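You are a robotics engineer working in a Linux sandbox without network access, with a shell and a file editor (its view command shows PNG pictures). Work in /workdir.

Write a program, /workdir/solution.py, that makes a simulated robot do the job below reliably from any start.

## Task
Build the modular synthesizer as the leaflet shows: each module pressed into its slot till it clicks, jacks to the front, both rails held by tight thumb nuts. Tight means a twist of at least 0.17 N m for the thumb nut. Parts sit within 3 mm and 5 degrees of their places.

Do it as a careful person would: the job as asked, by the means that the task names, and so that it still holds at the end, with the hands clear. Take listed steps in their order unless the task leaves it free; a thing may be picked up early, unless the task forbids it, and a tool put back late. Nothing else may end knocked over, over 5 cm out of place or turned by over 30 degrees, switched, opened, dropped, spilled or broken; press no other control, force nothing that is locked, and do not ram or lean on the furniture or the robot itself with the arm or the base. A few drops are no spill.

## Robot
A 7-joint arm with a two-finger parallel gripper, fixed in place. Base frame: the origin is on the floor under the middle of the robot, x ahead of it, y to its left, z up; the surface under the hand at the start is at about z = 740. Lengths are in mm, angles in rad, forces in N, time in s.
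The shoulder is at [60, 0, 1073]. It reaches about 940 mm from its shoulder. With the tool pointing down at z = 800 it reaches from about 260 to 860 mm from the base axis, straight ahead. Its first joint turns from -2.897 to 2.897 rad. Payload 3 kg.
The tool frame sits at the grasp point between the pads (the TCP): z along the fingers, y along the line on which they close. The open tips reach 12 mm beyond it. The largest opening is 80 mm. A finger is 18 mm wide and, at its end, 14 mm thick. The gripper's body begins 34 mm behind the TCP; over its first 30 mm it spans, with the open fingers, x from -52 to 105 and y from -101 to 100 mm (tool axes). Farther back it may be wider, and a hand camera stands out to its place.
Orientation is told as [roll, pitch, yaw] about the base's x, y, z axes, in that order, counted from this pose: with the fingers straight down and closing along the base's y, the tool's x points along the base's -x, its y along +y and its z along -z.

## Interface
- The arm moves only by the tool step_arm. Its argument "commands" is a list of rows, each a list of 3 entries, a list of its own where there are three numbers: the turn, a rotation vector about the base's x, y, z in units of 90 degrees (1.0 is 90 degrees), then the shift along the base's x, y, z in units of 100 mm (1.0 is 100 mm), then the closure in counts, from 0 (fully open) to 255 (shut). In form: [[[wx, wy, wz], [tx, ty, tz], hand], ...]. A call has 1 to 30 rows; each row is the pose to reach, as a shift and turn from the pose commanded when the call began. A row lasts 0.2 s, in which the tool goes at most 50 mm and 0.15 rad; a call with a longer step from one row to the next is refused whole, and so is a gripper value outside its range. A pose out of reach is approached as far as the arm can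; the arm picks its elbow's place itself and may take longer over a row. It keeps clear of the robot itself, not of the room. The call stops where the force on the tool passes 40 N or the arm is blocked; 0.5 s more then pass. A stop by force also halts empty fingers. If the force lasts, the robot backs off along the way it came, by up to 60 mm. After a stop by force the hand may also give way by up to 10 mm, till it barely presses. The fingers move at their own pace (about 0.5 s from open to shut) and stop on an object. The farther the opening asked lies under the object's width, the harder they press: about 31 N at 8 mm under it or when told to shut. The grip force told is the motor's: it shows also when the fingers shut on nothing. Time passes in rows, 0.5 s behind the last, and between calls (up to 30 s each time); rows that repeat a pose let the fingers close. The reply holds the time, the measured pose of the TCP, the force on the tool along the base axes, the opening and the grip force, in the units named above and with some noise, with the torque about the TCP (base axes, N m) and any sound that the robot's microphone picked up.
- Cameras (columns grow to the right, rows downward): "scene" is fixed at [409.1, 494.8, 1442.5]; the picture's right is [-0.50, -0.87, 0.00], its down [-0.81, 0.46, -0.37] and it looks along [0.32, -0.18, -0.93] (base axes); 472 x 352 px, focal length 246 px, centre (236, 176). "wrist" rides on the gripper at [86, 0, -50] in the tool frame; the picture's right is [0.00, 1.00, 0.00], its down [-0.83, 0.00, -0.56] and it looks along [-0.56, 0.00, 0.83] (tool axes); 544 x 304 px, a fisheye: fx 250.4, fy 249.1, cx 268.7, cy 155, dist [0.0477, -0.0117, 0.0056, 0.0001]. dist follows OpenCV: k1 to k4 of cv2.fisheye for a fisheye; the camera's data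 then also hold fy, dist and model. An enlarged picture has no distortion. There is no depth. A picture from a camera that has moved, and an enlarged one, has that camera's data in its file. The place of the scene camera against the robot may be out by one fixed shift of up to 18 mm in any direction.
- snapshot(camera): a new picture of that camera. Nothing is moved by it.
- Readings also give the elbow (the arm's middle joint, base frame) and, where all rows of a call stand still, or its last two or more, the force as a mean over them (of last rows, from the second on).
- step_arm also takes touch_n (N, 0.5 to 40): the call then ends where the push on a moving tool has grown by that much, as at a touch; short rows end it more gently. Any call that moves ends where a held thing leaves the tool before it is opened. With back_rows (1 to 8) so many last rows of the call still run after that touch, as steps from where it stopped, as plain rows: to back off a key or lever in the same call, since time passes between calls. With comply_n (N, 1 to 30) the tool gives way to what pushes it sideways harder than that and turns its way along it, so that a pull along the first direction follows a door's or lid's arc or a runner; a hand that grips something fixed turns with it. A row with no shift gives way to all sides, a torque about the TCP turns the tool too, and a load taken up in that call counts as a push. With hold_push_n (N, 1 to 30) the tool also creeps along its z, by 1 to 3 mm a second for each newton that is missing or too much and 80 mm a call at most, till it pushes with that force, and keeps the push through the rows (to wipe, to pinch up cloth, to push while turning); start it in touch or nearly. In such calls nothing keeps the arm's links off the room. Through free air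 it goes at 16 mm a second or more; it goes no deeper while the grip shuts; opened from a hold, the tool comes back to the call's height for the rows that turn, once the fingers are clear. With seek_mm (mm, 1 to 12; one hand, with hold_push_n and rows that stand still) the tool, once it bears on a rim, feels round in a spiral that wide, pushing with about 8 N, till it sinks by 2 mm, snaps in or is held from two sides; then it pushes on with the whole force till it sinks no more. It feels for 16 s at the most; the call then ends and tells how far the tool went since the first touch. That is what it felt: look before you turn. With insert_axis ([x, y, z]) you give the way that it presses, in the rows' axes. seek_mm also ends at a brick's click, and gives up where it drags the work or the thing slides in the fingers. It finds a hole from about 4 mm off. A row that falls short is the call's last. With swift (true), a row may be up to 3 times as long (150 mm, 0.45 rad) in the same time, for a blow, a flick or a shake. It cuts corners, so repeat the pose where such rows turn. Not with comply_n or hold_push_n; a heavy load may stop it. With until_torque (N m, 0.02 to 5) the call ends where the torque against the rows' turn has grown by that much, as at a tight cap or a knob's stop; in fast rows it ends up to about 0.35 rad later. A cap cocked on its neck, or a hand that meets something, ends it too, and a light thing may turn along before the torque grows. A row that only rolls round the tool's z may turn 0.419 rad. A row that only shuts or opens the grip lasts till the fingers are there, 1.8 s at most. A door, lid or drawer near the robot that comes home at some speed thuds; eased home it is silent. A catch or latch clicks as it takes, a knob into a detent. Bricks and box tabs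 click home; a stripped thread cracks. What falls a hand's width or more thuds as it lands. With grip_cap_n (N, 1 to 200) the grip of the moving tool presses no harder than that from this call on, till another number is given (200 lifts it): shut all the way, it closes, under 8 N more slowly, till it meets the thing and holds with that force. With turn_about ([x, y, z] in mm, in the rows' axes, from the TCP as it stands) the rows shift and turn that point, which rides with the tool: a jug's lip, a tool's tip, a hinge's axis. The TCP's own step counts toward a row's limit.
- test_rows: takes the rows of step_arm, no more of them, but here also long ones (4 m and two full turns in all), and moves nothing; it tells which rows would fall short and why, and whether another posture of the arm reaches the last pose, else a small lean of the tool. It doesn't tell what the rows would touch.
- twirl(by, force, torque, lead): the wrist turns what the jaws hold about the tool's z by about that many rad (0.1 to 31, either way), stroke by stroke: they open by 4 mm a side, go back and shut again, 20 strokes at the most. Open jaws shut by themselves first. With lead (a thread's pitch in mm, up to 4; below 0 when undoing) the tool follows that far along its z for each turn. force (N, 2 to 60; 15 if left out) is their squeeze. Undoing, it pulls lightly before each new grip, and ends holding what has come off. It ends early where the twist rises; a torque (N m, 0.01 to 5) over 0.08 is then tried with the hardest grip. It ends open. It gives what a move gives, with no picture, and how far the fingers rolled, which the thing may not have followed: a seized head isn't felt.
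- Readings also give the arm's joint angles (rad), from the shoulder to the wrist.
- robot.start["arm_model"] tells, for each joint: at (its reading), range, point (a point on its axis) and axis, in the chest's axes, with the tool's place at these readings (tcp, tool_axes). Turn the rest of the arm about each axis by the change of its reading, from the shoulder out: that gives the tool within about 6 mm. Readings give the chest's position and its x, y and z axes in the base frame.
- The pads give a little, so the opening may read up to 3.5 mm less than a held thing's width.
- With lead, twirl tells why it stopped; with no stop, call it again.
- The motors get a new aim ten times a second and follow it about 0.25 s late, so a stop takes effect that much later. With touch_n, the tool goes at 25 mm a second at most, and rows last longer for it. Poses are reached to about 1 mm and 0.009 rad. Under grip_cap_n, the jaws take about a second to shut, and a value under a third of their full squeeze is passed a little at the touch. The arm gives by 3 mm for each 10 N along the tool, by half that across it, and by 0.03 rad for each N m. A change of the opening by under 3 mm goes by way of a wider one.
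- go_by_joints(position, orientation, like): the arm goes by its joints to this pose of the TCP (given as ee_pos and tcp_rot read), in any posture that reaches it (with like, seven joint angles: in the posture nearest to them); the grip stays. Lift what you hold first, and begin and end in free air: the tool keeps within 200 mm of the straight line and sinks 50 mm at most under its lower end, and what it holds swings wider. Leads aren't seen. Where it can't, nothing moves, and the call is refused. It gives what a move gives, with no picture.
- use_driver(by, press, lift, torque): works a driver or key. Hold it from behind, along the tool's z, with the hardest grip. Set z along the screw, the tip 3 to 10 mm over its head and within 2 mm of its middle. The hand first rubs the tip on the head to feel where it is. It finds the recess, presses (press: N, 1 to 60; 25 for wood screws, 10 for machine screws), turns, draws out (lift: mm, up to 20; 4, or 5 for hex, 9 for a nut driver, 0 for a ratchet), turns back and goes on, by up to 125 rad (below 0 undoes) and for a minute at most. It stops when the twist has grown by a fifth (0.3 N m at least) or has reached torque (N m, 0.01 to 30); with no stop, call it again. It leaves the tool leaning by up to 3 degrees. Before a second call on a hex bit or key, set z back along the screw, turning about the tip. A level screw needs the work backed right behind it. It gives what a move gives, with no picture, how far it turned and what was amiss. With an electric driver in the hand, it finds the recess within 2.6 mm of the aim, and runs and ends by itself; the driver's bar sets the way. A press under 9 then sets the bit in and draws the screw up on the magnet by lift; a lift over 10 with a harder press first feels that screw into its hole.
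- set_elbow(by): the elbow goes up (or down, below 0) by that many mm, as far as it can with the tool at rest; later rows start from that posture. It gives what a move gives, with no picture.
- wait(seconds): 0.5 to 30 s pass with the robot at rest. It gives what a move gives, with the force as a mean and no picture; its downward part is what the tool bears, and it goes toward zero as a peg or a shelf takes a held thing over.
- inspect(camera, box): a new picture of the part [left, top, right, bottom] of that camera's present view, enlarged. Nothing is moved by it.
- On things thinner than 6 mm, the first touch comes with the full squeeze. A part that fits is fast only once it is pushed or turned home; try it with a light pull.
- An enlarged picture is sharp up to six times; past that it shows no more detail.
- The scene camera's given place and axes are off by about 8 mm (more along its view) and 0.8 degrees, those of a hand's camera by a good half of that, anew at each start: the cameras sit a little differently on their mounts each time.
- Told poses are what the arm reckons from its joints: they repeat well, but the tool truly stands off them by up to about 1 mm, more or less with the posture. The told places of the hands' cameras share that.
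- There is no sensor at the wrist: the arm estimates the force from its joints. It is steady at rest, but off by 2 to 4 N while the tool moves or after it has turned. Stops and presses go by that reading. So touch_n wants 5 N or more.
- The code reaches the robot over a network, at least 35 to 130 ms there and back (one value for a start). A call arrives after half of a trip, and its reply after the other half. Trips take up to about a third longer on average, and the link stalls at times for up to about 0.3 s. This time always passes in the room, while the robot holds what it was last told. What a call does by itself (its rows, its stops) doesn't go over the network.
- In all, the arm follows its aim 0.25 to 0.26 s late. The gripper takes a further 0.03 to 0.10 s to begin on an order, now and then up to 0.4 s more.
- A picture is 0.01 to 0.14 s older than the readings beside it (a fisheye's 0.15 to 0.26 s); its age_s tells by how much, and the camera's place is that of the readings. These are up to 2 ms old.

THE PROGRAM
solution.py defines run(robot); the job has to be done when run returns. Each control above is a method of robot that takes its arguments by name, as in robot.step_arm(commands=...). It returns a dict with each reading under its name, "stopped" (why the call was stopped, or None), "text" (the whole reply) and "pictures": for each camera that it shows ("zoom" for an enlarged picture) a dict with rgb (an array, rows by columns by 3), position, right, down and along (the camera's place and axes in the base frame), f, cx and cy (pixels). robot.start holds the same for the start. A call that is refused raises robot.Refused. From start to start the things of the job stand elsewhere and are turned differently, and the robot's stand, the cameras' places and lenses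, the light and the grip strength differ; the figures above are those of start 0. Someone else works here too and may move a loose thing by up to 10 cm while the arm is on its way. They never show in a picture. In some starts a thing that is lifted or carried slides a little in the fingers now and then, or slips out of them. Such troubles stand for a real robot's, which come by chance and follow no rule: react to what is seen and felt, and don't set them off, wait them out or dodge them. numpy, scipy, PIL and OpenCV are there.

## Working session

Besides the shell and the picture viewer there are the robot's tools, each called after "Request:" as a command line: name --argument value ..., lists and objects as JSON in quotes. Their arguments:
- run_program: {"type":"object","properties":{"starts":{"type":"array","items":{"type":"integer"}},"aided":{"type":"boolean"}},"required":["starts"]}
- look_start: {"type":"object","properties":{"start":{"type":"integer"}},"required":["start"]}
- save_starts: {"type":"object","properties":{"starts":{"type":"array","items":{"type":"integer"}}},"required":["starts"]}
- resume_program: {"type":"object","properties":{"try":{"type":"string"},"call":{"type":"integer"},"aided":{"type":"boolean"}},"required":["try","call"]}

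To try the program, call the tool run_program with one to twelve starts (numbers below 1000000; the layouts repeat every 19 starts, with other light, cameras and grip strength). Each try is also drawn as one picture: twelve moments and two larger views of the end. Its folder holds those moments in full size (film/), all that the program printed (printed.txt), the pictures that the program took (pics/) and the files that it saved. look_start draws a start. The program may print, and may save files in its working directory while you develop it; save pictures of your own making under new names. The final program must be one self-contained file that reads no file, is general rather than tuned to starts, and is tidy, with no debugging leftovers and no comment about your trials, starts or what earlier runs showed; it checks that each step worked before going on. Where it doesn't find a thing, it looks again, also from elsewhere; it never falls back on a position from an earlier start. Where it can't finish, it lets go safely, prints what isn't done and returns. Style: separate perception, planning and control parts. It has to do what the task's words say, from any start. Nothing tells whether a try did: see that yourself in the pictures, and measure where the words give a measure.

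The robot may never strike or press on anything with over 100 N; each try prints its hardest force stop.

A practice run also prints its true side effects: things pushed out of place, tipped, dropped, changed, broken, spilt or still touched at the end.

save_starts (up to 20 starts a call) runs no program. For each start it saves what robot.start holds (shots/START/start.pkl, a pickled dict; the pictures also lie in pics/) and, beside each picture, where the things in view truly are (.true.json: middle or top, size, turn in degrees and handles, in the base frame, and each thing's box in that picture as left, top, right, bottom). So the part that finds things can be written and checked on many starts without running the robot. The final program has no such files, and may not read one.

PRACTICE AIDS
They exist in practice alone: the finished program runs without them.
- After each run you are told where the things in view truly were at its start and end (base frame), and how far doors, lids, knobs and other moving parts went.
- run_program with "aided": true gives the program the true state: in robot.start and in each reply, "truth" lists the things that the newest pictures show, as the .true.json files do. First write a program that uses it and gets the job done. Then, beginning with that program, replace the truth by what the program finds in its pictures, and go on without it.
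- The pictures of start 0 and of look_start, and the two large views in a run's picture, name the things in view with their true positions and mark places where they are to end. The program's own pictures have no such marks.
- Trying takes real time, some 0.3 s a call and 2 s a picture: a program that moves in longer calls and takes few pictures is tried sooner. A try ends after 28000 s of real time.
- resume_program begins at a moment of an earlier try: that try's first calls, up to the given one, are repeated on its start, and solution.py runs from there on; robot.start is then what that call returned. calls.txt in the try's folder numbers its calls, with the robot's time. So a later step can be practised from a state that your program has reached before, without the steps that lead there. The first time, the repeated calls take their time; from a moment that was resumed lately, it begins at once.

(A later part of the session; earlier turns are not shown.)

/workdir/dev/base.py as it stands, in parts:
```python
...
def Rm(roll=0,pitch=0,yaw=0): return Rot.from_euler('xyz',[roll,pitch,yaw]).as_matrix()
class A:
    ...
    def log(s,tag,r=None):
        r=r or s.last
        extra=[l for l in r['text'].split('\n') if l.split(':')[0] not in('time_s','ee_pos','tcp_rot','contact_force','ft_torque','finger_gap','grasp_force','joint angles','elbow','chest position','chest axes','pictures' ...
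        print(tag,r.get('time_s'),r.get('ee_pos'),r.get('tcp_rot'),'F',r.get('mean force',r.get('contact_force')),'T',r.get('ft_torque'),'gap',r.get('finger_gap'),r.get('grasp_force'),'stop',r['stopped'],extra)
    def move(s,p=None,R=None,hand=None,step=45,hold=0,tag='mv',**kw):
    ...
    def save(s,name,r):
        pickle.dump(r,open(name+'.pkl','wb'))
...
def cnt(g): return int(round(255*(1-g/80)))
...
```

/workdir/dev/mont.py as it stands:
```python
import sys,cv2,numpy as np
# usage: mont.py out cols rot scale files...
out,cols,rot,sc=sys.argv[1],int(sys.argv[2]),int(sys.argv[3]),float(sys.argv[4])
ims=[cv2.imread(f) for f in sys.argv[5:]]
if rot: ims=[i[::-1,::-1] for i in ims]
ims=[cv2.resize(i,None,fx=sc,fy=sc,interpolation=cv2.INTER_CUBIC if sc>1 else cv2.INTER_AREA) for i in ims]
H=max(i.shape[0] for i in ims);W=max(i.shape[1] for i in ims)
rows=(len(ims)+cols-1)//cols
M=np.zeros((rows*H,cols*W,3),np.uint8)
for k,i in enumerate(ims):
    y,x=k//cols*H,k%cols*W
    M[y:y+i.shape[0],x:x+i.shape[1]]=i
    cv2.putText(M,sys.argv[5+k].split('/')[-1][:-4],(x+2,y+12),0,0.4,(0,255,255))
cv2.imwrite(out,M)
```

```bash
cd /workdir; cat solution.py; ls runs/014_start24; cat dev/tri.py
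```

```text
import numpy as np, cv2, pickle
from scipy.spatial.transform import Rotation as Rot
R0=np.diag([-1.,1.,-1.])
def Rm(roll=0,pitch=0,yaw=0): return Rot.from_euler('xyz',[roll,pitch,yaw]).as_matrix()
class A:
    def __init__(s,robot):
        s.r=robot; s.last=robot.start; s.hand=0; s.sync(); s.n=0
    def sync(s):
        s.p=np.array(s.last['ee_pos'],float); s.R=Rm(*s.last['tcp_rot'])
    def log(s,tag,r=None):
        r=r or s.last
        extra=[l for l in r['text'].split('\n') if l.split(':')[0] not in('time_s','ee_pos','tcp_rot','contact_force','ft_torque','finger_gap','grasp_force','joint angles','elbow','chest position','chest axes','pictures','mean force',"joints allow a turn about the tool's z of")]
        print(tag,r.get('time_s'),r.get('ee_pos'),r.get('tcp_rot'),'F',r.get('mean force',r.get('contact_force')),'T',r.get('ft_torque'),'gap',r.get('finger_gap'),r.get('grasp_force'),'stop',r['stopped'],extra)
    def move(s,p=None,R=None,hand=None,step=45,hold=0,tag='mv',**kw):
        p=s.p if p is None else np.array(p,float); R=s.R if R is None else R
        if hand is not None: s.hand=hand
        d=p-s.p; w=Rot.from_matrix(R@s.R.T).as_rotvec()
        n=max(1,int(np.ceil(np.linalg.norm(d)/step)),int(np.ceil(np.linalg.norm(w)/0.14)))
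        if n+hold>30:
            s.move(s.p+d/2,Rot.from_rotvec(w/2).as_matrix()@s.R,step=step,**kw)
            if s.last['stopped']: return s.last
            return s.move(p,R,step=step,hold=hold,tag=tag,**kw)
        rows=[[(w*min(i,n)/n/(np.pi/2)).tolist(),(d*min(i,n)/n/100).tolist(),s.hand] for i in range(1,n+1+hold)]
        s.last=s.r.step_arm(commands=rows,**kw)
        s.p,s.R=p,R
        if s.last['stopped'] or 'hold_push_n' in kw or 'comply_n' in kw: s.sync()
        s.log(tag)
        return s.last
    def save(s,name,r):
        pickle.dump(r,open(name+'.pkl','wb'))
    def snap(s,name,cam='wrist'):
        r=s.r.snapshot(camera=cam); s.save(name,r); return r
    def zoom(s,name,box,cam='wrist'):
        r=s.r.inspect(camera=cam,box=box); s.save(name,r); return r
def cnt(g): return int(round(255*(1-g/80)))
def tr(a,name,snap=False):
    r=a.snap('t%d'%a.n) if snap else a.last
    a.n+=1
    for t in r['truth']:
        if name in t['name']: print('   TRUTH',[v for k,v in t.items() if k not in('box','size')])
def find(r,name): return [t for t in r['truth'] if name in t['name']]
def sh(t): return [t['name'],t['centre'],t.get('yaw'),t.get('tilt')]
def run(robot):
    a=A(robot); log=a.log
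    def quiet(tag):
        if a.last['stopped'] or 'heard' in a.last['text']: log(tag)
    a.log=quiet
    def snap(n,box=None):
        r=robot.snapshot(camera='wrist') if box is None else robot.inspect(camera='wrist',box=box)
        r['pose']={k:v for k,v in a.last.items() if k not in('pictures','truth')}; a.save(n,r); return r
    def mv(*k,**kw):
        r=a.move(*k,**kw)
        return bool(r['stopped'])
    rails=find(robot.start,'rail'); C=np.array([max(t['centre'][0] for t in rails)+126,rails[0]['centre'][1],0])
    V=[([-70,0,1020],0,.25,0),([-70,250,980],0,.25,0),([-70,-250,980],0,.25,0),([-60,-100,950],0,.2,-1.4),([-60,100,950],0,.2,1.4),([-60,-100,950],0,.2,1.4),([-60,100,950],0,.2,-1.4),([-30,0,900],0,-.2,0),([-10,0,930],0,.3,0)]
    for i,(p,ro,pi,ya) in enumerate(V):
        a.move(C+p,Rm(ro,pi,ya),hold=1); r=snap('v%d'%i)
        if i==0: print([sh(t) for t in find(r,'leaflet')+find(r,'case')]); T0=r['truth']
    def ring(n,t):
        P=np.array(t['centre']); 
        for j,ya in enumerate((0,1.3,-1.3)):
            a.move([P[0],P[1],950]-Rm(0,0,ya)@[20,0,0],Rm(0,.2,ya),hand=0,hold=1); snap(n+'_%d'%j)
    for k,name in enumerate(['osc','noise','filter','envelope','delay','output']):
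        t=find({'truth':T0},name)[0]
        for att in range(3):
            a.move(t['centre'][:2]+[885],Rm(0,0,np.radians((t['yaw']+90+80)%360-80)),hand=cnt(40),hold=1)
            t2=find(snap('m%d_%d'%(k,att),[122,5,416,299]),name)[0]
            if t2['centre']!=t['centre']: print('MOVED',sh(t),sh(t2))
            t=t2
            if t['tilt']>3 or t['centre'][2]>788: break
            a.move(t['centre'][:2]+[885],Rm(0,0,np.radians((t['yaw']+90+80)%360-80)))
            a.move(t['centre'][:2]+[835]); a.move(t['centre'][:2]+[812],step=6,hold=1)
            t2=find(snap('x'),name)[0]
            if t2['centre']!=t['centre']: print('MOVED LATE',sh(t),sh(t2)); t=t2; a.move(a.p+[0,0,70]); continue
            r=a.move(hand=255,hold=2); t0=r['time_s']
            if k==0: print('grip',r['grasp_force'])
            S=C+[0,97.5-39*k,0]
            bad=mv(a.p+[0,0,80],step=20) or mv(S+[0,0,892],Rm(),step=30) or mv(S+[0,0,868],step=10,hold=2)
            r=snap('h%d_%d'%(k,att),[122,5,416,299]) if not bad else (robot.wait(seconds=1),snap('x'))[1]
            t2=(find(r,name) or [t])[0]
            if bad or a.last['finger_gap']<10:
                print('DROP',round(a.last['time_s']-t0,1),sh(t),a.last['ee_pos'],sh(t2)); t=t2; ring('d%d_%d'%(k,att),t); continue
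            off=np.array(t2['centre'])-a.last['ee_pos']+[0,0,26]
            if np.abs(off).max()>1.5 or t2['tilt']: print('SLID',off.round(1),sh(t2))
            a.move(S+[0,0,824]-off*[1,1,0]*(np.abs(off)>1.2),step=5,touch_n=10)
            if a.last['stopped']: print('BLOCKED')
            else: a.move(a.p-[0,0,10],step=3,hold=1)
            a.move(hand=cnt(25),hold=1); a.move(a.p+[0,0,70],step=20,hold=1); snap('s%d'%k,[122,5,416,299]); break
    for k,(x,xs) in enumerate([(-126,66),(-174,-66)]):
        a.move(C+[x,0,900],Rm(0,0,0),hand=cnt(30),hold=1); r=snap('r%d'%k)
        t=min(find(r,'rail'),key=lambda t:np.linalg.norm(np.array(t['centre'])-C-[x,0,766]))
        if np.linalg.norm(np.array(t['centre'])-C-[x,0,766])>1.5: print('RAIL MOVED',sh(t)); ring('dr%d'%k,t); continue
        a.move(C+[x,0,860],Rm(0,0,np.pi/2)); a.move(C+[x,0,795]); a.move(C+[x,0,773],step=6,hold=1)
        t0=a.move(hand=255,hold=2)['time_s']
        bad=mv(C+[x,0,846],step=15) or mv(C+[xs,0,846],step=25,hold=2)
        if bad: robot.wait(seconds=1)
        r=snap('hr%d'%k,[122,5,416,299]); print('rail',round(a.last['time_s']-t0,1),a.last['ee_pos'],[sh(t) for t in find(r,'rail')])
        if bad: ring('dr%d'%k,dict(centre=a.p)); continue
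        a.move(C+[xs,0,818],step=4,touch_n=8); a.move(hand=cnt(22),hold=1); a.move(a.p+[0,0,70],step=20)
    for k,s in enumerate((1,-1)):
        a.move(C+[63,270*s,870],Rm(),hand=cnt(40),hold=1); r=snap('n%d'%k,[122,5,416,299])
        t=max(find(r,'nut'),key=lambda t:s*t['centre'][1]); print([sh(t)[1] for t in find({'truth':T0},'nut')],[sh(t)[1] for t in find(r,'nut')])
        a.move(t['centre'][:2]+[850]); 
        if mv(t['centre'][:2]+[767.5],step=6,touch_n=8): a.move(a.p+[0,0,90]); continue
        t0=a.move(hand=255,hold=2)['time_s']
        S=C+[-66,128.5*s,0]
        bad=mv(a.p+[0,0,80],step=20) or mv(S+[0,0,847],step=25,hold=2)
        if bad: robot.wait(seconds=2)
        r=snap('hn%d'%k,[180,120,360,300] if not bad else None); print('nut',round(a.last['time_s']-t0,1),a.last['ee_pos'],[sh(t)[1:] for t in find(r,'nut')])
        if bad: ring('dn%d'%k,dict(centre=a.p)); continue
        a.move(S+[0,0,833],step=4,touch_n=8); a.move(hand=cnt(32),hold=1); a.move(a.p+[0,0,50],step=20,hold=1); r=snap('sn%d'%k,[122,5,416,299]); print([sh(t)[1:] for t in find(r,'nut')])
calls.txt
film
film.png
h0_0.pkl
h1_0.pkl
h2_0.pkl
h3_0.pkl
h4_0.pkl
h5_0.pkl
hn0.pkl
hn1.pkl
hr0.pkl
hr1.pkl
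m0_0.pkl
m1_0.pkl
m2_0.pkl
m3_0.pkl
m4_0.pkl
m5_0.pkl
n0.pkl
n1.pkl
pics
printed.txt
r0.pkl
r1.pkl
s0.pkl
s1.pkl
s2.pkl
s3.pkl
s4.pkl
s5.pkl
sn0.pkl
sn1.pkl
solution.py
v0.pkl
v1.pkl
v2.pkl
v3.pkl
v4.pkl
v5.pkl
v6.pkl
v7.pkl
v8.pkl
x.pkl
import json,numpy as np,cv2
from scipy.optimize import least_squares
from scipy.spatial.transform import Rotation as Rot
P='runs/003_start4/pics/'
def cam(n): return json.load(open(P+f'{n:03d}_zoom.json'))
def proj(c,X,d):
    R=np.array([c['right'],c['down'],c['along']]); q=(np.atleast_2d(X)-c['position'])@R.T
    q=(q-d[:3])@Rot.from_rotvec(d[3:6]).as_matrix()
    return np.c_[c['f']*q[:,0]/q[:,2]+c['cx'],c['f']*q[:,1]/q[:,2]+c['cy']][0]
# pixel coords in montage -> original
def px(n,x,y):
    sc,ox,oy={14:(1.3,0,0),13:(1.3,707,0),18:(1.3,0,707),17:(1.3,707,707),25:(1.4,0,0),22:(1.4,762,0),29:(1.4,0,762),3:(1.3,0,0),7:(1.3,0,1414),6:(1.3,707,1414)}[n]
    return np.array([544-(x-ox+.5)/sc,544-(y-oy+.5)/sc])
obs={
'white_bl':[(13,1194,254),(17,1260,977),(22,923,268),(29,410,833)],
'white_br':[(13,1292,254),(17,1363,977),(22,1024,268)],
'white_fl':[(17,1262,1338),(22,803,667),(29,560,1017)],
'white_fr':[(17,1365,1338),(22,959,667),(29,671,1017)],
'blue_bl':[(14,134,254),(18,47,979),(25,508,268)],
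'blue_br':[(14,231,254),(18,150,979),(25,608,268)],
'blue_fr':[(18,150,1342),(25,727,665)],
'stud_fl_top':[(14,222,437),(18,245,1221)],
'stud_fr_top':[(13,1205,437),(17,1169,1218)],
'stud_bl_top':[(14,372,110),(18,246,806),(3,100,461),(7,153,1706)],
'stud_br_top':[(13,1053,109),(17,1167,806),(3,613,461),(6,1267,1704),(22,792,118)],
'stud_fl_bot':[(14,268,453),(18,283,1204)],
'stud_fr_bot':[(13,1159,455),(17,1132,1201),(29,358,903)],
'cheek_fl':[(14,215,494),(18,250,1236)],
'cheek_fr':[(13,1211,495),(17,1164,1233),(29,397,924)],
'cheek_fl_in':[(14,294,496),(18,316,1235)],
'cheek_fr_in':[(13,1133,497),(17,1098,1233)],
'cheek_bl_in':[(14,423,129),(3,136,480),(7,241,1740)],
'cheek_br_in':[(13,1001,128),(3,578,479),(6,1181,1738)],
'open_fl':[(14,337,410),(18,329,1158)],
'open_fr':[(13,1088,411),(17,1086,1157)],
'open_bl':[(14,418,179),(18,329,877)],
'open_br':[(13,1008,178),(17,1086,875)],
'div1_b':[(14,503,182),(18,431,880),(3,197,525),(7,351,1842)],
'div1_f':[(14,451,408),(18,431,1155)],
'div2_b':[(14,595,182),(18,539,880),(3,277,525),(7,517,1842)],
'div3_b':[(14,687,182),(18,646,879),(3,357,525),(7,680,1842),(13,736,181),(17,769,879)],
'div5_b':[(13,920,181),(17,984,879),(3,517,525),(6,1072,1841)],
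'knob_white':[(13,1402,396),(17,1367,1168),(22,915,394)],
'knob_blue':[(18,42,1172),(25,615,393)],
'knob_white_s':[(13,1298,317),(17,1327,1060),(22,954,323),(29,465,852)],
'jack_white_in':[(17,1297,1287),(22,860,578),(29,556,970)],
'rail_hole_r':[(13,1167,694),(17,1080,1326),(29,362,1086)],
'rail_hole_l':[(14,258,692),(18,335,1328)],
'rail_br':[(13,1194,665),(17,1107,1307),(29,383,1072)],
'nut_a':[(13,1146,208),(17,1245,869),(22,1007,237)],
'nut_b':[(14,277,208),(18,165,870),(25,522,237)],
'conn3_b':[(14,644,271),(18,691,952),(3,316,620),(17,721,951)],
'conn3_f':[(14,638,395),(18,692,1091),(17,722,1091)],
'white_body_fl_bot':[(13,1272,603),(17,1190,1255),(29,447,1062)],
'white_body_bl_bot':[(13,1155,343),(17,1189,1043)],
}
names=list(obs)
known={'rail_br':(564,20,770),'nut_a':(745,-40,767),'nut_b':(745,360,767)}
def res(v):
    d=v[:6];X=v[6:].reshape(-1,3);r=[]
    for k,n in enumerate(names):
        for o in obs[n]: r+=list(proj(cam(o[0]),X[k],d)-px(*o))
        if n in known: r+=list((X[k]-known[n])*1)
    return np.r_[r,d[:3]/5,d[3:]/0.01]
import functools; cam=functools.cache(cam)
s=least_squares(res,np.r_[np.zeros(6),np.tile([700,160,790],len(names))],loss='soft_l1',x_scale='jac')
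print(s.x[:6],np.std(s.fun))
for n,x in zip(names,s.x[6:].reshape(-1,3)): print(n,x.round(1),(x-[682,160,0]).round(1))
```

```bash
cd /workdir; ls runs/014_start24/pics | head -100 | tr '\n' ' '; python3 dev/mont.py /tmp/a.png 3 1 1 runs/014_start24/pics/00[1-9]_wrist.png; python3 - <<'E'
import pickle
r=pickle.load(open('runs/014_start24/v0.pkl','rb'))
print(r.keys()); print({k:v for k,v in r['pictures']['wrist'].items() if k!='rgb'}); print(r['pose']); 
for t in r['truth']: print(t)
r=pickle.load(open('shots/0/start.pkl','rb'))
print(r['arm_model'])
E
```

```text
000_scene.json 000_scene.png 000_wrist.json 000_wrist.png 002_wrist.json 002_wrist.png 004_wrist.json 004_wrist.png 007_wrist.json 007_wrist.png 010_wrist.json 010_wrist.png 012_wrist.json 012_wrist.png 015_wrist.json 015_wrist.png 018_wrist.json 018_wrist.png 020_wrist.json 020_wrist.png 022_wrist.json 022_wrist.png 025_zoom.json 025_zoom.png 030_wrist.json 030_wrist.png 036_zoom.json 036_zoom.png 042_zoom.json 042_zoom.png 045_zoom.json 045_zoom.png 049_wrist.json 049_wrist.png 056_zoom.json 056_zoom.png 062_zoom.json 062_zoom.png 064_zoom.json 064_zoom.png 069_wrist.json 069_wrist.png 075_zoom.json 075_zoom.png 081_zoom.json 081_zoom.png 084_zoom.json 084_zoom.png 088_wrist.json 088_wrist.png 095_zoom.json 095_zoom.png 101_zoom.json 101_zoom.png 103_zoom.json 103_zoom.png 108_wrist.json 108_wrist.png 114_zoom.json 114_zoom.png 120_zoom.json 120_zoom.png 122_zoom.json 122_zoom.png 127_wrist.json 127_wrist.png 132_zoom.json 132_zoom.png 138_zoom.json 138_zoom.png 140_wrist.json 140_wrist.png 149_zoom.json 149_zoom.png 154_wrist.json 154_wrist.png 162_zoom.json 162_zoom.png 168_zoom.json 168_zoom.png 175_zoom.json 175_zoom.png 179_zoom.json 179_zoom.png 182_zoom.json 182_zoom.png 188_zoom.json 188_zoom.png 193_zoom.json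 193_zoom.png dict_keys(['stopped', 'text', 'taken', 'truth', 'pictures', 'pose'])
{'position': array([ 541.6,  -89.5, 1089.3]), 'right': array([ 0.0031,  1.    , -0.0014]), 'down': array([ 0.9407, -0.0025,  0.3393]), 'along': array([ 0.3393, -0.0023, -0.9407]), 'f': 250.4, 'cx': 268.7, 'cy': 155.0, 'fy': 249.1, 'dist': array([ 0.0477, -0.0117,  0.0056,  0.0001]), 'model': 'fisheye', 'age_s': 0.247}
{'stopped': None, 'text': "time_s: 2.6\nee_pos: [611.8, -90.6, 1019.7]\ntcp_rot: [0.0, 0.25, -0.005]\ncontact_force: [0.7, 1.4, 0.1]\nft_torque: [-0.28, 0.13, -0.09]\nfinger_gap: 80.0\ngrasp_force: 0.0\njoint angles: [0.19, 0.239, -0.368, 1.871, 0.044, 1.295, -0.192]\nelbow: [213.2, -0.9, 1361.9]\njoints allow a turn about the tool's z of: [2.269, -3.491]\nchest position: [0.3, 0.0, 1073.1]\nchest axes: [[1.0, -0.0001, 0.0], [0.0001, 1.0, 0.0], [0.0, 0.0, 1.0]]", 'time_s': 2.6, 'ee_pos': [611.8, -90.6, 1019.7], 'tcp_rot': [0.0, 0.25, -0.005], 'contact_force': [0.7, 1.4, 0.1], 'ft_torque': [-0.28, 0.13, -0.09], 'finger_gap': 80.0, 'grasp_force': 0.0, 'joint angles': [0.19, 0.239, -0.368, 1.871, 0.044, 1.295, -0.192], 'elbow': [213.2, -0.9, 1361.9], "joints allow a turn about the tool's z of": [2.269, -3.491], 'chest position': [0.3, 0.0, 1073.1], 'chest axes': [[1.0, -0.0001, 0.0], [0.0001, 1.0, 0.0], [0.0, 0.0, 1.0]]}
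{'name': 'clamp rail', 'centre': [556.0, -90.0, 766.0], 'size': [280.0, 16.0, 8.0], 'yaw': -90.0, 'tilt': 0, 'foot_top_z': [762.0, 770.0]}
{'name': 'clamp rail', 'centre': [508.0, -90.0, 766.0], 'size': [280.0, 16.0, 8.0], 'yaw': -90.0, 'tilt': 0, 'foot_top_z': [762.0, 770.0]}
{'name': 'oscillator module', 'centre': [630.0, -355.0, 786.0], 'size': [38.0, 133.0, 64.0], 'yaw': -90.0, 'tilt': 0, 'foot_top_z': [754.0, 818.0]}
{'name': 'noise module', 'centre': [630.0, 240.0, 786.0], 'size': [38.0, 133.0, 64.0], 'yaw': -90.0, 'tilt': 0, 'foot_top_z': [754.0, 818.0]}
{'name': 'filter module', 'centre': [630.0, 175.0, 786.0], 'size': [38.0, 133.0, 64.0], 'yaw': -90.0, 'tilt': 0, 'foot_top_z': [754.0, 818.0]}
{'name': 'envelope module', 'centre': [630.0, 110.0, 786.0], 'size': [38.0, 133.0, 64.0], 'yaw': -90.0, 'tilt': 0, 'foot_top_z': [754.0, 818.0]}
{'name': 'delay module', 'centre': [630.0, -420.0, 786.0], 'size': [38.0, 133.0, 64.0], 'yaw': -90.0, 'tilt': 0, 'foot_top_z': [754.0, 818.0]}
{'name': 'output module', 'centre': [630.0, -290.0, 786.0], 'size': [38.0, 133.0, 64.0], 'yaw': -90.0, 'tilt': 0, 'foot_top_z': [754.0, 818.0]}
{'name': 'thumb nut', 'centre': [745.0, 180.0, 760.0], 'size': [25.0, 25.0, 13.0], 'yaw': -90.0, 'tilt': 0, 'foot_top_z': [754.0, 767.0]}
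{'name': 'thumb nut', 'centre': [745.0, 110.0, 760.0], 'size': [25.0, 25.0, 13.0], 'yaw': -90.0, 'tilt': 0, 'foot_top_z': [754.0, 767.0]}
{'name': 'thumb nut', 'centre': [748.0, -300.0, 760.0], 'size': [25.0, 25.0, 13.0], 'yaw': -90.0, 'tilt': 0, 'foot_top_z': [754.0, 767.0]}
{'name': 'thumb nut', 'centre': [745.0, -360.0, 760.0], 'size': [25.0, 25.0, 13.0], 'yaw': -90.0, 'tilt': 0, 'foot_top_z': [754.0, 767.0]}
{'name': 'module case', 'centre': [682.0, -90.0, 790.0], 'size': [280.0, 156.0, 73.0], 'yaw': -90.0, 'tilt': 0, 'foot_top_z': [754.0, 827.0]}
{'name': 'grey kit board', 'centre': [630.0, -90.0, 753.0], 'size': [760.0, 300.0, 26.0], 'yaw': -90.0, 'tilt': 0, 'foot_top_z': [740.0, 766.0]}
{'name': 'synthesizer leaflet', 'centre': [913.0, -31.0, 873.0], 'size': [420.0, 193.0, 265.0], 'yaw': -94.0, 'tilt': 0, 'foot_top_z': [740.0, 1005.0]}
{'at': [1.12033, -0.2344, -0.11484, 2.31692, -0.02985, 1.05732, 1.02259], 'range': [[-2.86234, 2.86234], [-1.72788, 1.72788], [-2.86234, 2.86234], [0.10472, 3.03687], [-2.86234, 2.86234], [-0.57596, 3.12414], [-3.64774, 2.07694]], 'point': [[60.0, 0.0, 0.0], [60.0, 0.0, 0.0], [28.0, -66.1, 307.4], [71.3, 1.6, 326.4], [268.6, 320.5, 209.8], [268.6, 320.5, 209.8], [314.4, 395.7, 102.8]], 'axis': [[0.0, 0.0, 1.0], [-0.9002, 0.4355, 0.0], [-0.1012, -0.2091, 0.9726], [-0.8457, 0.5329, 0.0266], [0.4534, 0.744, -0.4908], [-0.8537, 0.5207, 0.0007], [-0.0003, 0.0008, -1.0]], 'slides': [False, False, False, False, False, False, False], 'tcp': [314.3, 395.8, 2.8], 'tool_axes': [[-1.0, -0.0006, 0.0003], [-0.0006, 1.0, 0.0008], [-0.0003, 0.0008, -1.0]]}
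```

View /tmp/a.png

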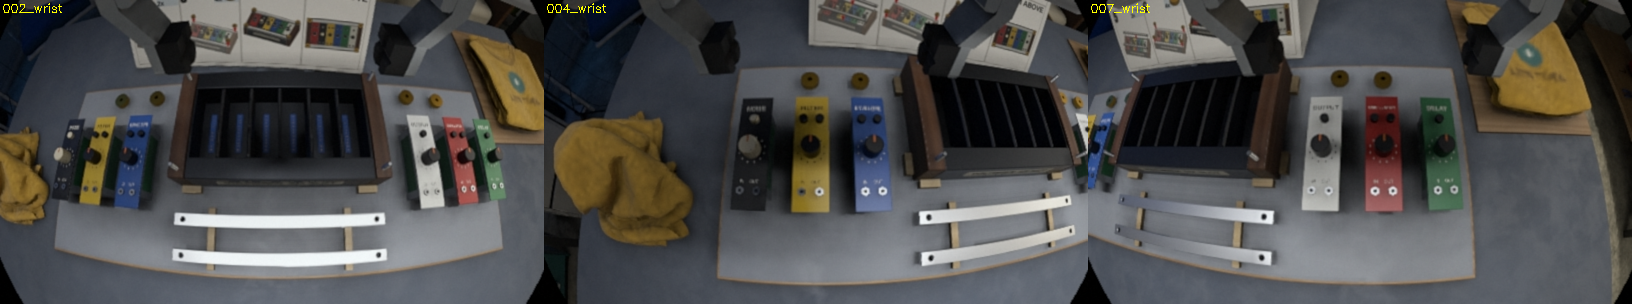

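```bash
cd /workdir; cat > dev/pk.py <<'E'
import sys,cv2,numpy as np,pickle
# usage: pk.py out cols scale pkl...   (rotates 180)
out,cols,sc=sys.argv[1],int(sys.argv[2]),float(sys.argv[3])
ims=[]
for f in sys.argv[4:]:
    r=pickle.load(open(f,'rb')); P=r['pictures']; p=P.get('zoom') or P['wrist']
    i=cv2.resize(p['rgb'][::-1,::-1,::-1],None,fx=sc,fy=sc,interpolation=cv2.INTER_CUBIC if sc>1 else cv2.INTER_AREA)
    cv2.putText(i,f.split('start')[-1][:-4],(2,12),0,0.4,(0,255,255)); ims.append(i)
H=max(i.shape[0] for i in ims);W=max(i.shape[1] for i in ims)
rows=(len(ims)+cols-1)//cols
M=np.zeros((rows*H,cols*W,3),np.uint8)
for k,i in enumerate(ims):
    y,x=k//cols*H,k%cols*W
    M[y:y+i.shape[0],x:x+i.shape[1]]=i
cv2.imwrite(out,M)
E
python3 dev/pk.py /tmp/a.png 4 0.85 runs/014_start24/{m0_0,m1_0,h1_0,h3_0}.pkl runs/014_start27/{m1_0,m5_0,h0_0,s2}.pkl runs/014_start34/{m1_0,h5_0,hr0,hn0}.pkl
```

```text
(no output)
```

View /tmp/a.png

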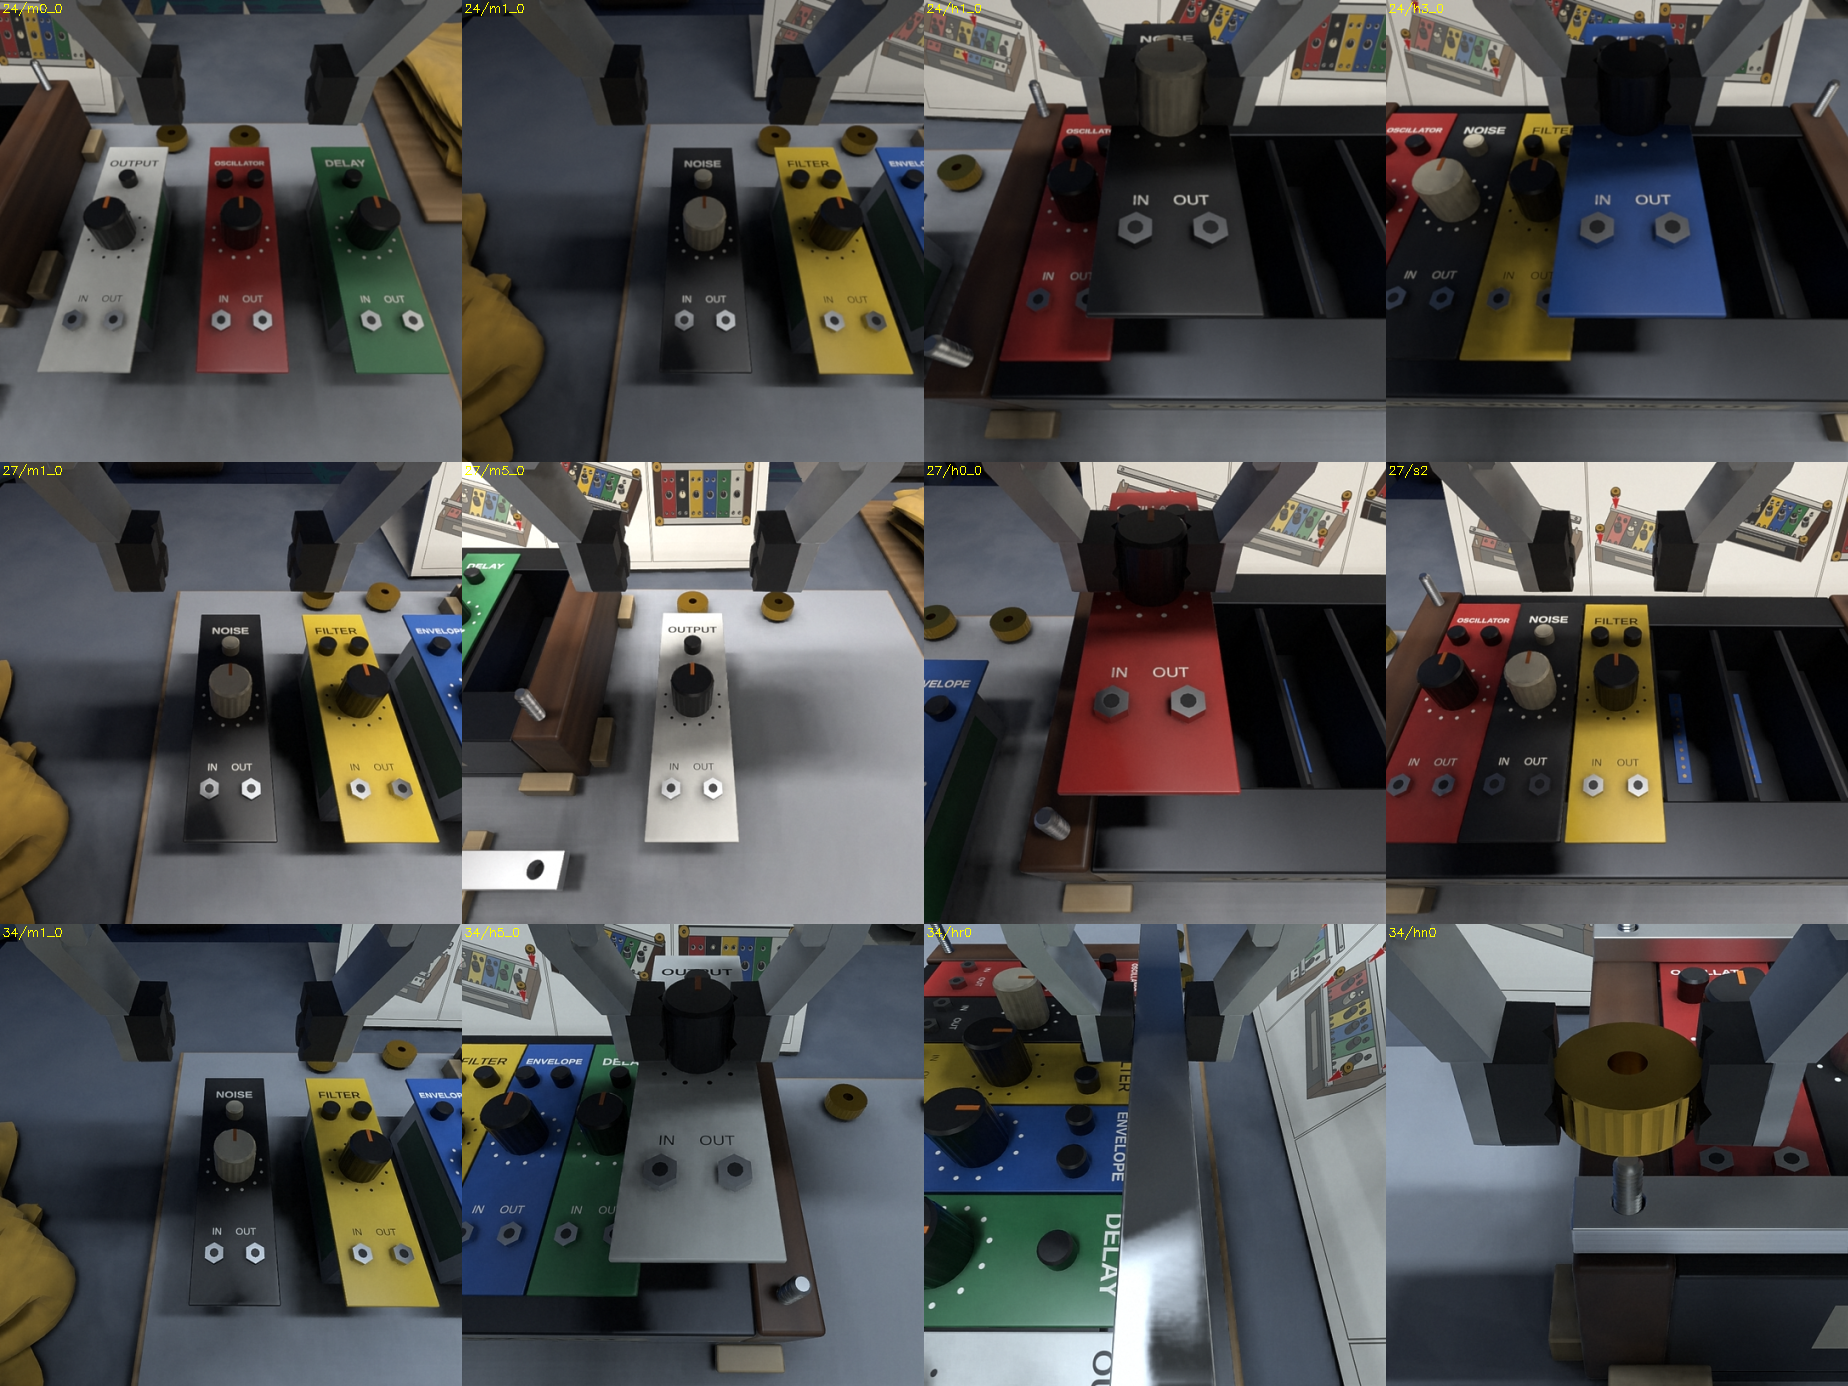

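```bash
mkdir -p /workdir/src; cd /workdir; cat > dev/conv.py <<'E'
import pickle,glob,numpy as np,cv2
fs=sorted(glob.glob('runs/003_start4/*.pkl'))
P=[]
for f in fs:
    r=pickle.load(open(f,'rb'))
    for k,p in r['pictures'].items(): P.append((f.split('/')[-1],k,p))
print([(a,b,p['rgb'].shape[:2],p['f'],p['cx'],p['cy']) for a,b,p in P][:8])
sift=cv2.SIFT_create(contrastThreshold=0.02,enable_precise_upscale=True)
for a,k,p in P:
    if k!='zoom': continue
    for b,k2,q in P:
        if k2=='wrist' and np.linalg.norm(q['position']-p['position'])<0.5:
            k1,d1=sift.detectAndCompute(p['rgb'],None); k3,d3=sift.detectAndCompute(q['rgb'],None)
            m=[x for x,y in cv2.BFMatcher().knnMatch(d1,d3,2) if x.distance<.7*y.distance]
            if len(m)<10: continue
            u=np.array([k1[x.queryIdx].pt for x in m]); v=np.array([k3[x.trainIdx].pt for x in m])
            xy=(u+.5-[p['cx'],p['cy']])/p['f']; r=np.linalg.norm(xy,axis=1); th=np.arctan(r); D=q['dist']
            td=th*(1+D[0]*th**2+D[1]*th**4+D[2]*th**6+D[3]*th**8)
            w=xy*(td/r)[:,None]*[q['f'],q['fy']]+[q['cx'],q['cy']]-.5
            e=v-w; ok=np.abs(e).max(1)<2
            A=np.c_[np.ones(ok.sum()),xy[ok]]
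            print(a,b,p['f'],ok.sum(),np.median(e[ok],0).round(2),e[ok].std(0).round(2),np.linalg.lstsq(A,e[ok],rcond=None)[0].T.round(2).tolist())
E
python3 dev/conv.py; python3 - <<'E'
import pickle,numpy as np
for s in range(19):
    r=pickle.load(open(f'/workdir/shots/{s}/start.pkl','rb')); w=r['pictures']['wrist']; c=r['pictures']['scene']
    import json
    T=json.load(open(f'/workdir/shots/{s}/pics/000_scene.true.json'))
    T=T if isinstance(T,list) else T.get('things',T)
    print(s,r['ee_pos'],r['tcp_rot'],r['chest position'],w['rgb'].shape[:2],w['f'],w['cx'],w['cy'],c['position'],c['f'],[t['centre'][:2] for t in T if 'case' in t['name']])
E
```

```text
[('case.pkl', 'wrist', (304, 544), 250.4, 268.7, 155.0), ('case1.pkl', 'zoom', (544, 544), 438.7, 522.3, 342.7), ('case2.pkl', 'zoom', (544, 544), 434.0, 16.4, 342.5), ('caset.pkl', 'wrist', (304, 544), 250.4, 268.7, 155.0), ('caset1.pkl', 'zoom', (544, 544), 474.6, 494.1, 286.0), ('caset2.pkl', 'zoom', (544, 544), 471.5, 43.7, 286.1), ('leaf.pkl', 'wrist', (304, 544), 250.4, 268.7, 155.0), ('leaf1.pkl', 'zoom', (544, 544), 398.8, 268.7, 305.4)]
case1.pkl case.pkl 438.7 52 [-0.15 -0.07] [0.51 0.51] [[-0.05, 0.23, -0.29], [-0.32, -0.31, 0.31]]
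case2.pkl case.pkl 434.0 66 [-0.22 -0.12] [0.47 0.52] [[-0.22, -0.09, 0.33], [-0.09, -0.03, -0.05]]
caset1.pkl caset.pkl 474.6 32 [-0.15  0.04] [0.68 0.51] [[-0.0, 0.04, -0.26], [-0.24, -0.4, 0.14]]
caset2.pkl caset.pkl 471.5 36 [0.11 0.09] [0.66 0.6 ] [[-0.23, 0.61, 0.1], [-0.35, 0.48, -0.05]]
leaf1.pkl leaf.pkl 398.8 262 [-0.12 -0.13] [0.4  0.36] [[-0.12, 0.19, -0.11], [-0.16, 0.1, 0.01]]
leaf2.pkl leafb.pkl 528.1 36 [-0.02 -0.01] [0.27 0.35] [[-0.11, -0.51, 0.37], [-0.08, 0.09, -0.34]]
leaf3.pkl leafb.pkl 523.6 80 [-0.01  0.22] [0.34 0.46] [[0.1, -0.05, 0.09], [0.29, -0.27, -0.28]]
leaf4.pkl leafb.pkl 567.2 128 [ 0.47 -0.02] [0.48 0.36] [[0.52, -0.46, -0.52], [0.03, -0.21, -0.39]]
leaf5.pkl leafb.pkl 562.8 167 [ 0.38 -0.02] [0.44 0.46] [[0.52, -0.52, 0.03], [0.02, 0.12, -0.43]]
m1.pkl m.pkl 398.8 106 [ 0.04 -0.1 ] [0.56 0.56] [[0.11, -0.13, -0.34], [-0.08, -0.28, -0.06]]
n1.pkl n.pkl 398.8 121 [-0.47  0.18] [0.51 0.58] [[-0.46, -0.39, 0.05], [0.14, -0.1, -0.32]]
r1.pkl r.pkl 319.4 49 [-0.18 -0.06] [0.57 0.56] [[-0.38, -0.26, 0.14], [-0.06, -0.41, -0.37]]
0 [314.4, 395.8, 1075.9] [0.0, 0.0, 0.0] [-0.1, 0.0, 1073.1] (304, 544) 250.4 268.7 155.0 [ 409.1  494.8 1442.5] 245.5 []
1 [348.1, 202.9, 1114.7] [0.0, 0.0, 0.002] [0.1, -0.0, 1073.0] (304, 544) 250.4 268.7 155.0 [ 407.7  487.9 1444.3] 179.8 []
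2 [501.7, 191.2, 1105.0] [0.0, -0.002, 0.0] [-0.2, -0.0, 1072.9] (304, 544) 250.4 268.7 155.0 [ 405.2 -477.9 1451.7] 240.5 [[732.0, 160.0]]
3 [414.6, 252.5, 1112.3] [0.0, 0.0, 0.0] [-0.1, -0.0, 1072.9] (304, 544) 250.4 268.7 155.0 [ 393.9  637.9 1443.8] 212.3 [[632.0, 260.0]]
4 [425.5, 156.5, 1040.9] [0.0, 0.0, 0.0] [0.1, -0.0, 1073.1] (304, 544) 250.4 268.7 155.0 [ 408.7  489.7 1443.8] 192.9 [[682.0, 160.0]]
5 [321.6, -234.6, 1062.6] [0.0, 0.0, 0.0] [0.0, -0.1, 1072.8] (304, 544) 250.4 268.7 155.0 [ 398.7 -634.6 1445. ] 224.7 []
6 [379.1, 303.0, 1043.0] [0.0, 0.0, 0.0] [0.0, -0.0, 1073.0] (304, 544) 250.4 268.7 155.0 [ 412.1  636.7 1446.7] 234.6 [[632.0, 210.0]]
7 [423.2, 166.2, 1104.5] [0.0, 0.0, 0.0] [-0.1, 0.1, 1072.9] (304, 544) 250.4 268.7 155.0 [ 410.7  491.7 1443.9] 190.1 [[682.0, 160.0]]
8 [442.0, 183.9, 1057.2] [-0.001, -0.002, -0.002] [0.0, -0.0, 1073.1] (304, 544) 250.4 268.7 155.0 [ 233.3 -487.2 1447.2] 237.0 []
9 [363.0, 426.2, 1012.7] [0.0, 0.0, 0.0] [-0.3, -0.0, 1072.9] (304, 544) 250.4 268.7 155.0 [ 413.5  492.2 1445.1] 178.4 []
10 [451.8, 241.7, 1053.2] [0.0, 0.0, 0.0] [-0.0, -0.0, 1073.0] (304, 544) 250.4 268.7 155.0 [ 396.8 -482.5 1446.7] 195.0 [[682.0, 160.0]]
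11 [208.7, 483.5, 1114.8] [0.0, 0.0, 0.0] [-0.0, 0.1, 1073.1] (304, 544) 250.4 268.7 155.0 [ 405.6 -476.2 1454.3] 208.0 []
12 [506.7, 60.9, 1008.4] [0.0, 0.0, 0.0] [0.2, -0.1, 1073.1] (304, 544) 250.4 268.7 155.0 [ 235.9  635.  1290.7] 239.6 [[632.0, 210.0]]
13 [383.4, 100.3, 1076.5] [0.0, 0.0, 0.0] [0.0, -0.1, 1073.0] (304, 544) 250.4 268.7 155.0 [ 412.7  489.4 1445.7] 232.0 [[632.0, 160.0]]
14 [467.5, 174.5, 1073.7] [-0.002, -0.001, 0.002] [0.0, -0.1, 1073.1] (304, 544) 250.4 268.7 155.0 [ 409.5  489.1 1284.5] 169.5 [[632.0, 260.0]]
15 [351.2, 436.1, 1030.8] [0.0, 0.0, 0.0] [0.1, -0.1, 1073.2] (304, 544) 250.4 268.7 155.0 [ 411.5  492.2 1444.1] 182.6 []
16 [400.5, 273.9, 1016.4] [0.0, 0.0, 0.0] [0.1, 0.0, 1073.0] (304, 544) 250.4 268.7 155.0 [ 409.  -634.  1447.2] 197.8 [[732.0, 110.0]]
17 [440.6, 202.9, 1084.1] [-0.002, 0.0, 0.0] [-0.1, -0.0, 1073.2] (304, 544) 250.4 268.7 155.0 [ 234.4 -483.3 1451. ] 215.5 [[632.0, 210.0]]
18 [361.8, -217.3, 1037.7] [0.0, 0.0, 0.0] [0.2, -0.0, 1073.0] (304, 544) 250.4 268.7 155.0 [ 406.2  484.9 1445.6] 175.9 []
```

```bash
cd /workdir; cp dev/base.py solution.py; cat >> solution.py <<'E'
def find(r,name): return [t for t in r['truth'] if name in t['name']]
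B=[122,5,416,299]
def run(robot):
    a=A(robot); log=a.log
    def quiet(tag):
        if a.last['stopped'] or 'heard' in a.last['text']: log(tag)
    a.log=quiet
    def snap(n,box=None):
        r=robot.snapshot(camera='wrist') if box is None else robot.inspect(camera='wrist',box=box)
        r['pose']={k:v for k,v in a.last.items() if k not in('pictures','truth')}; a.save(n,r); return r
    rails=find(robot.start,'rail'); C=np.array([max(t['centre'][0] for t in rails)+126,rails[0]['centre'][1],0])
    a.move([540,80,1060],Rm(0,.2,0),hold=1); snap('o')
    V=[([-90,0,1010],0,.25,0),([-60,240,950],0,.25,0),([-50,130,930],0,0,-.7),([-30,0,930],0,-.3,0),([-50,-130,930],0,0,.7),([-60,-240,950],0,.25,0),([-20,-60,900],0,.2,0),([-20,60,900],0,.2,0)]
    for i,(p,ro,pi,ya) in enumerate(V):
        a.move(C+p,Rm(ro,pi,ya),hold=1); r=snap('c%d'%i,B)
    a.move(C+[-170,240,880],Rm(0,.5,0),hold=1); snap('f80',B); snap('f80a',[60,170,200,304]); snap('f80b',[340,170,480,304])
    a.move(hand=cnt(40),hold=2); snap('f40',B); snap('f40z',[160,150,380,304])
    a.move(hand=cnt(10),hold=2); snap('f10',B); snap('f10z',[200,170,340,304])
    a.move(C+[-120,0,900],Rm(0,.4,0),hand=0,hold=1); snap('r',[100,40,440,260]); snap('ra',[60,60,240,240]); snap('rb',[300,60,480,240])
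    a.move(C+[-45,200,860],Rm(0,.3,0),hold=1); snap('mb',B)
    a.move(C+[-60,170,850],Rm(0,-.1,1.2),hold=1); snap('ms',B)
    a.move(C+[-150,200,860],Rm(0,0,0)); a.move(C+[-150,200,790],Rm(0,-.3,0),hold=1); snap('mf',B); a.move(C+[-150,200,880],Rm(0,0,0))
    a.move(C+[-20,100,860],Rm(0,.3,0),hold=1); snap('k1',B)
    a.move(C+[-20,-100,860],Rm(0,.3,0),hold=1); snap('k2',B)
    a.move(C+[-10,60,860],Rm(0,.2,1.57),hold=1); snap('k3',B)
    a.move(C+[-60,0,950],Rm(0,0,0),hold=1)
    if C[0]>700:
      r=robot.test_rows(commands=[[[0,0,0],[0,1,0],0],[[0,0,-1.6],[0,1,0],0],[[0,0,0],[4,1,0],0]]); print(r)
      r=robot.test_rows(commands=[[[0,0,1],[0,1,0],0]]); print(r)
E
```

```text
(no output)
```

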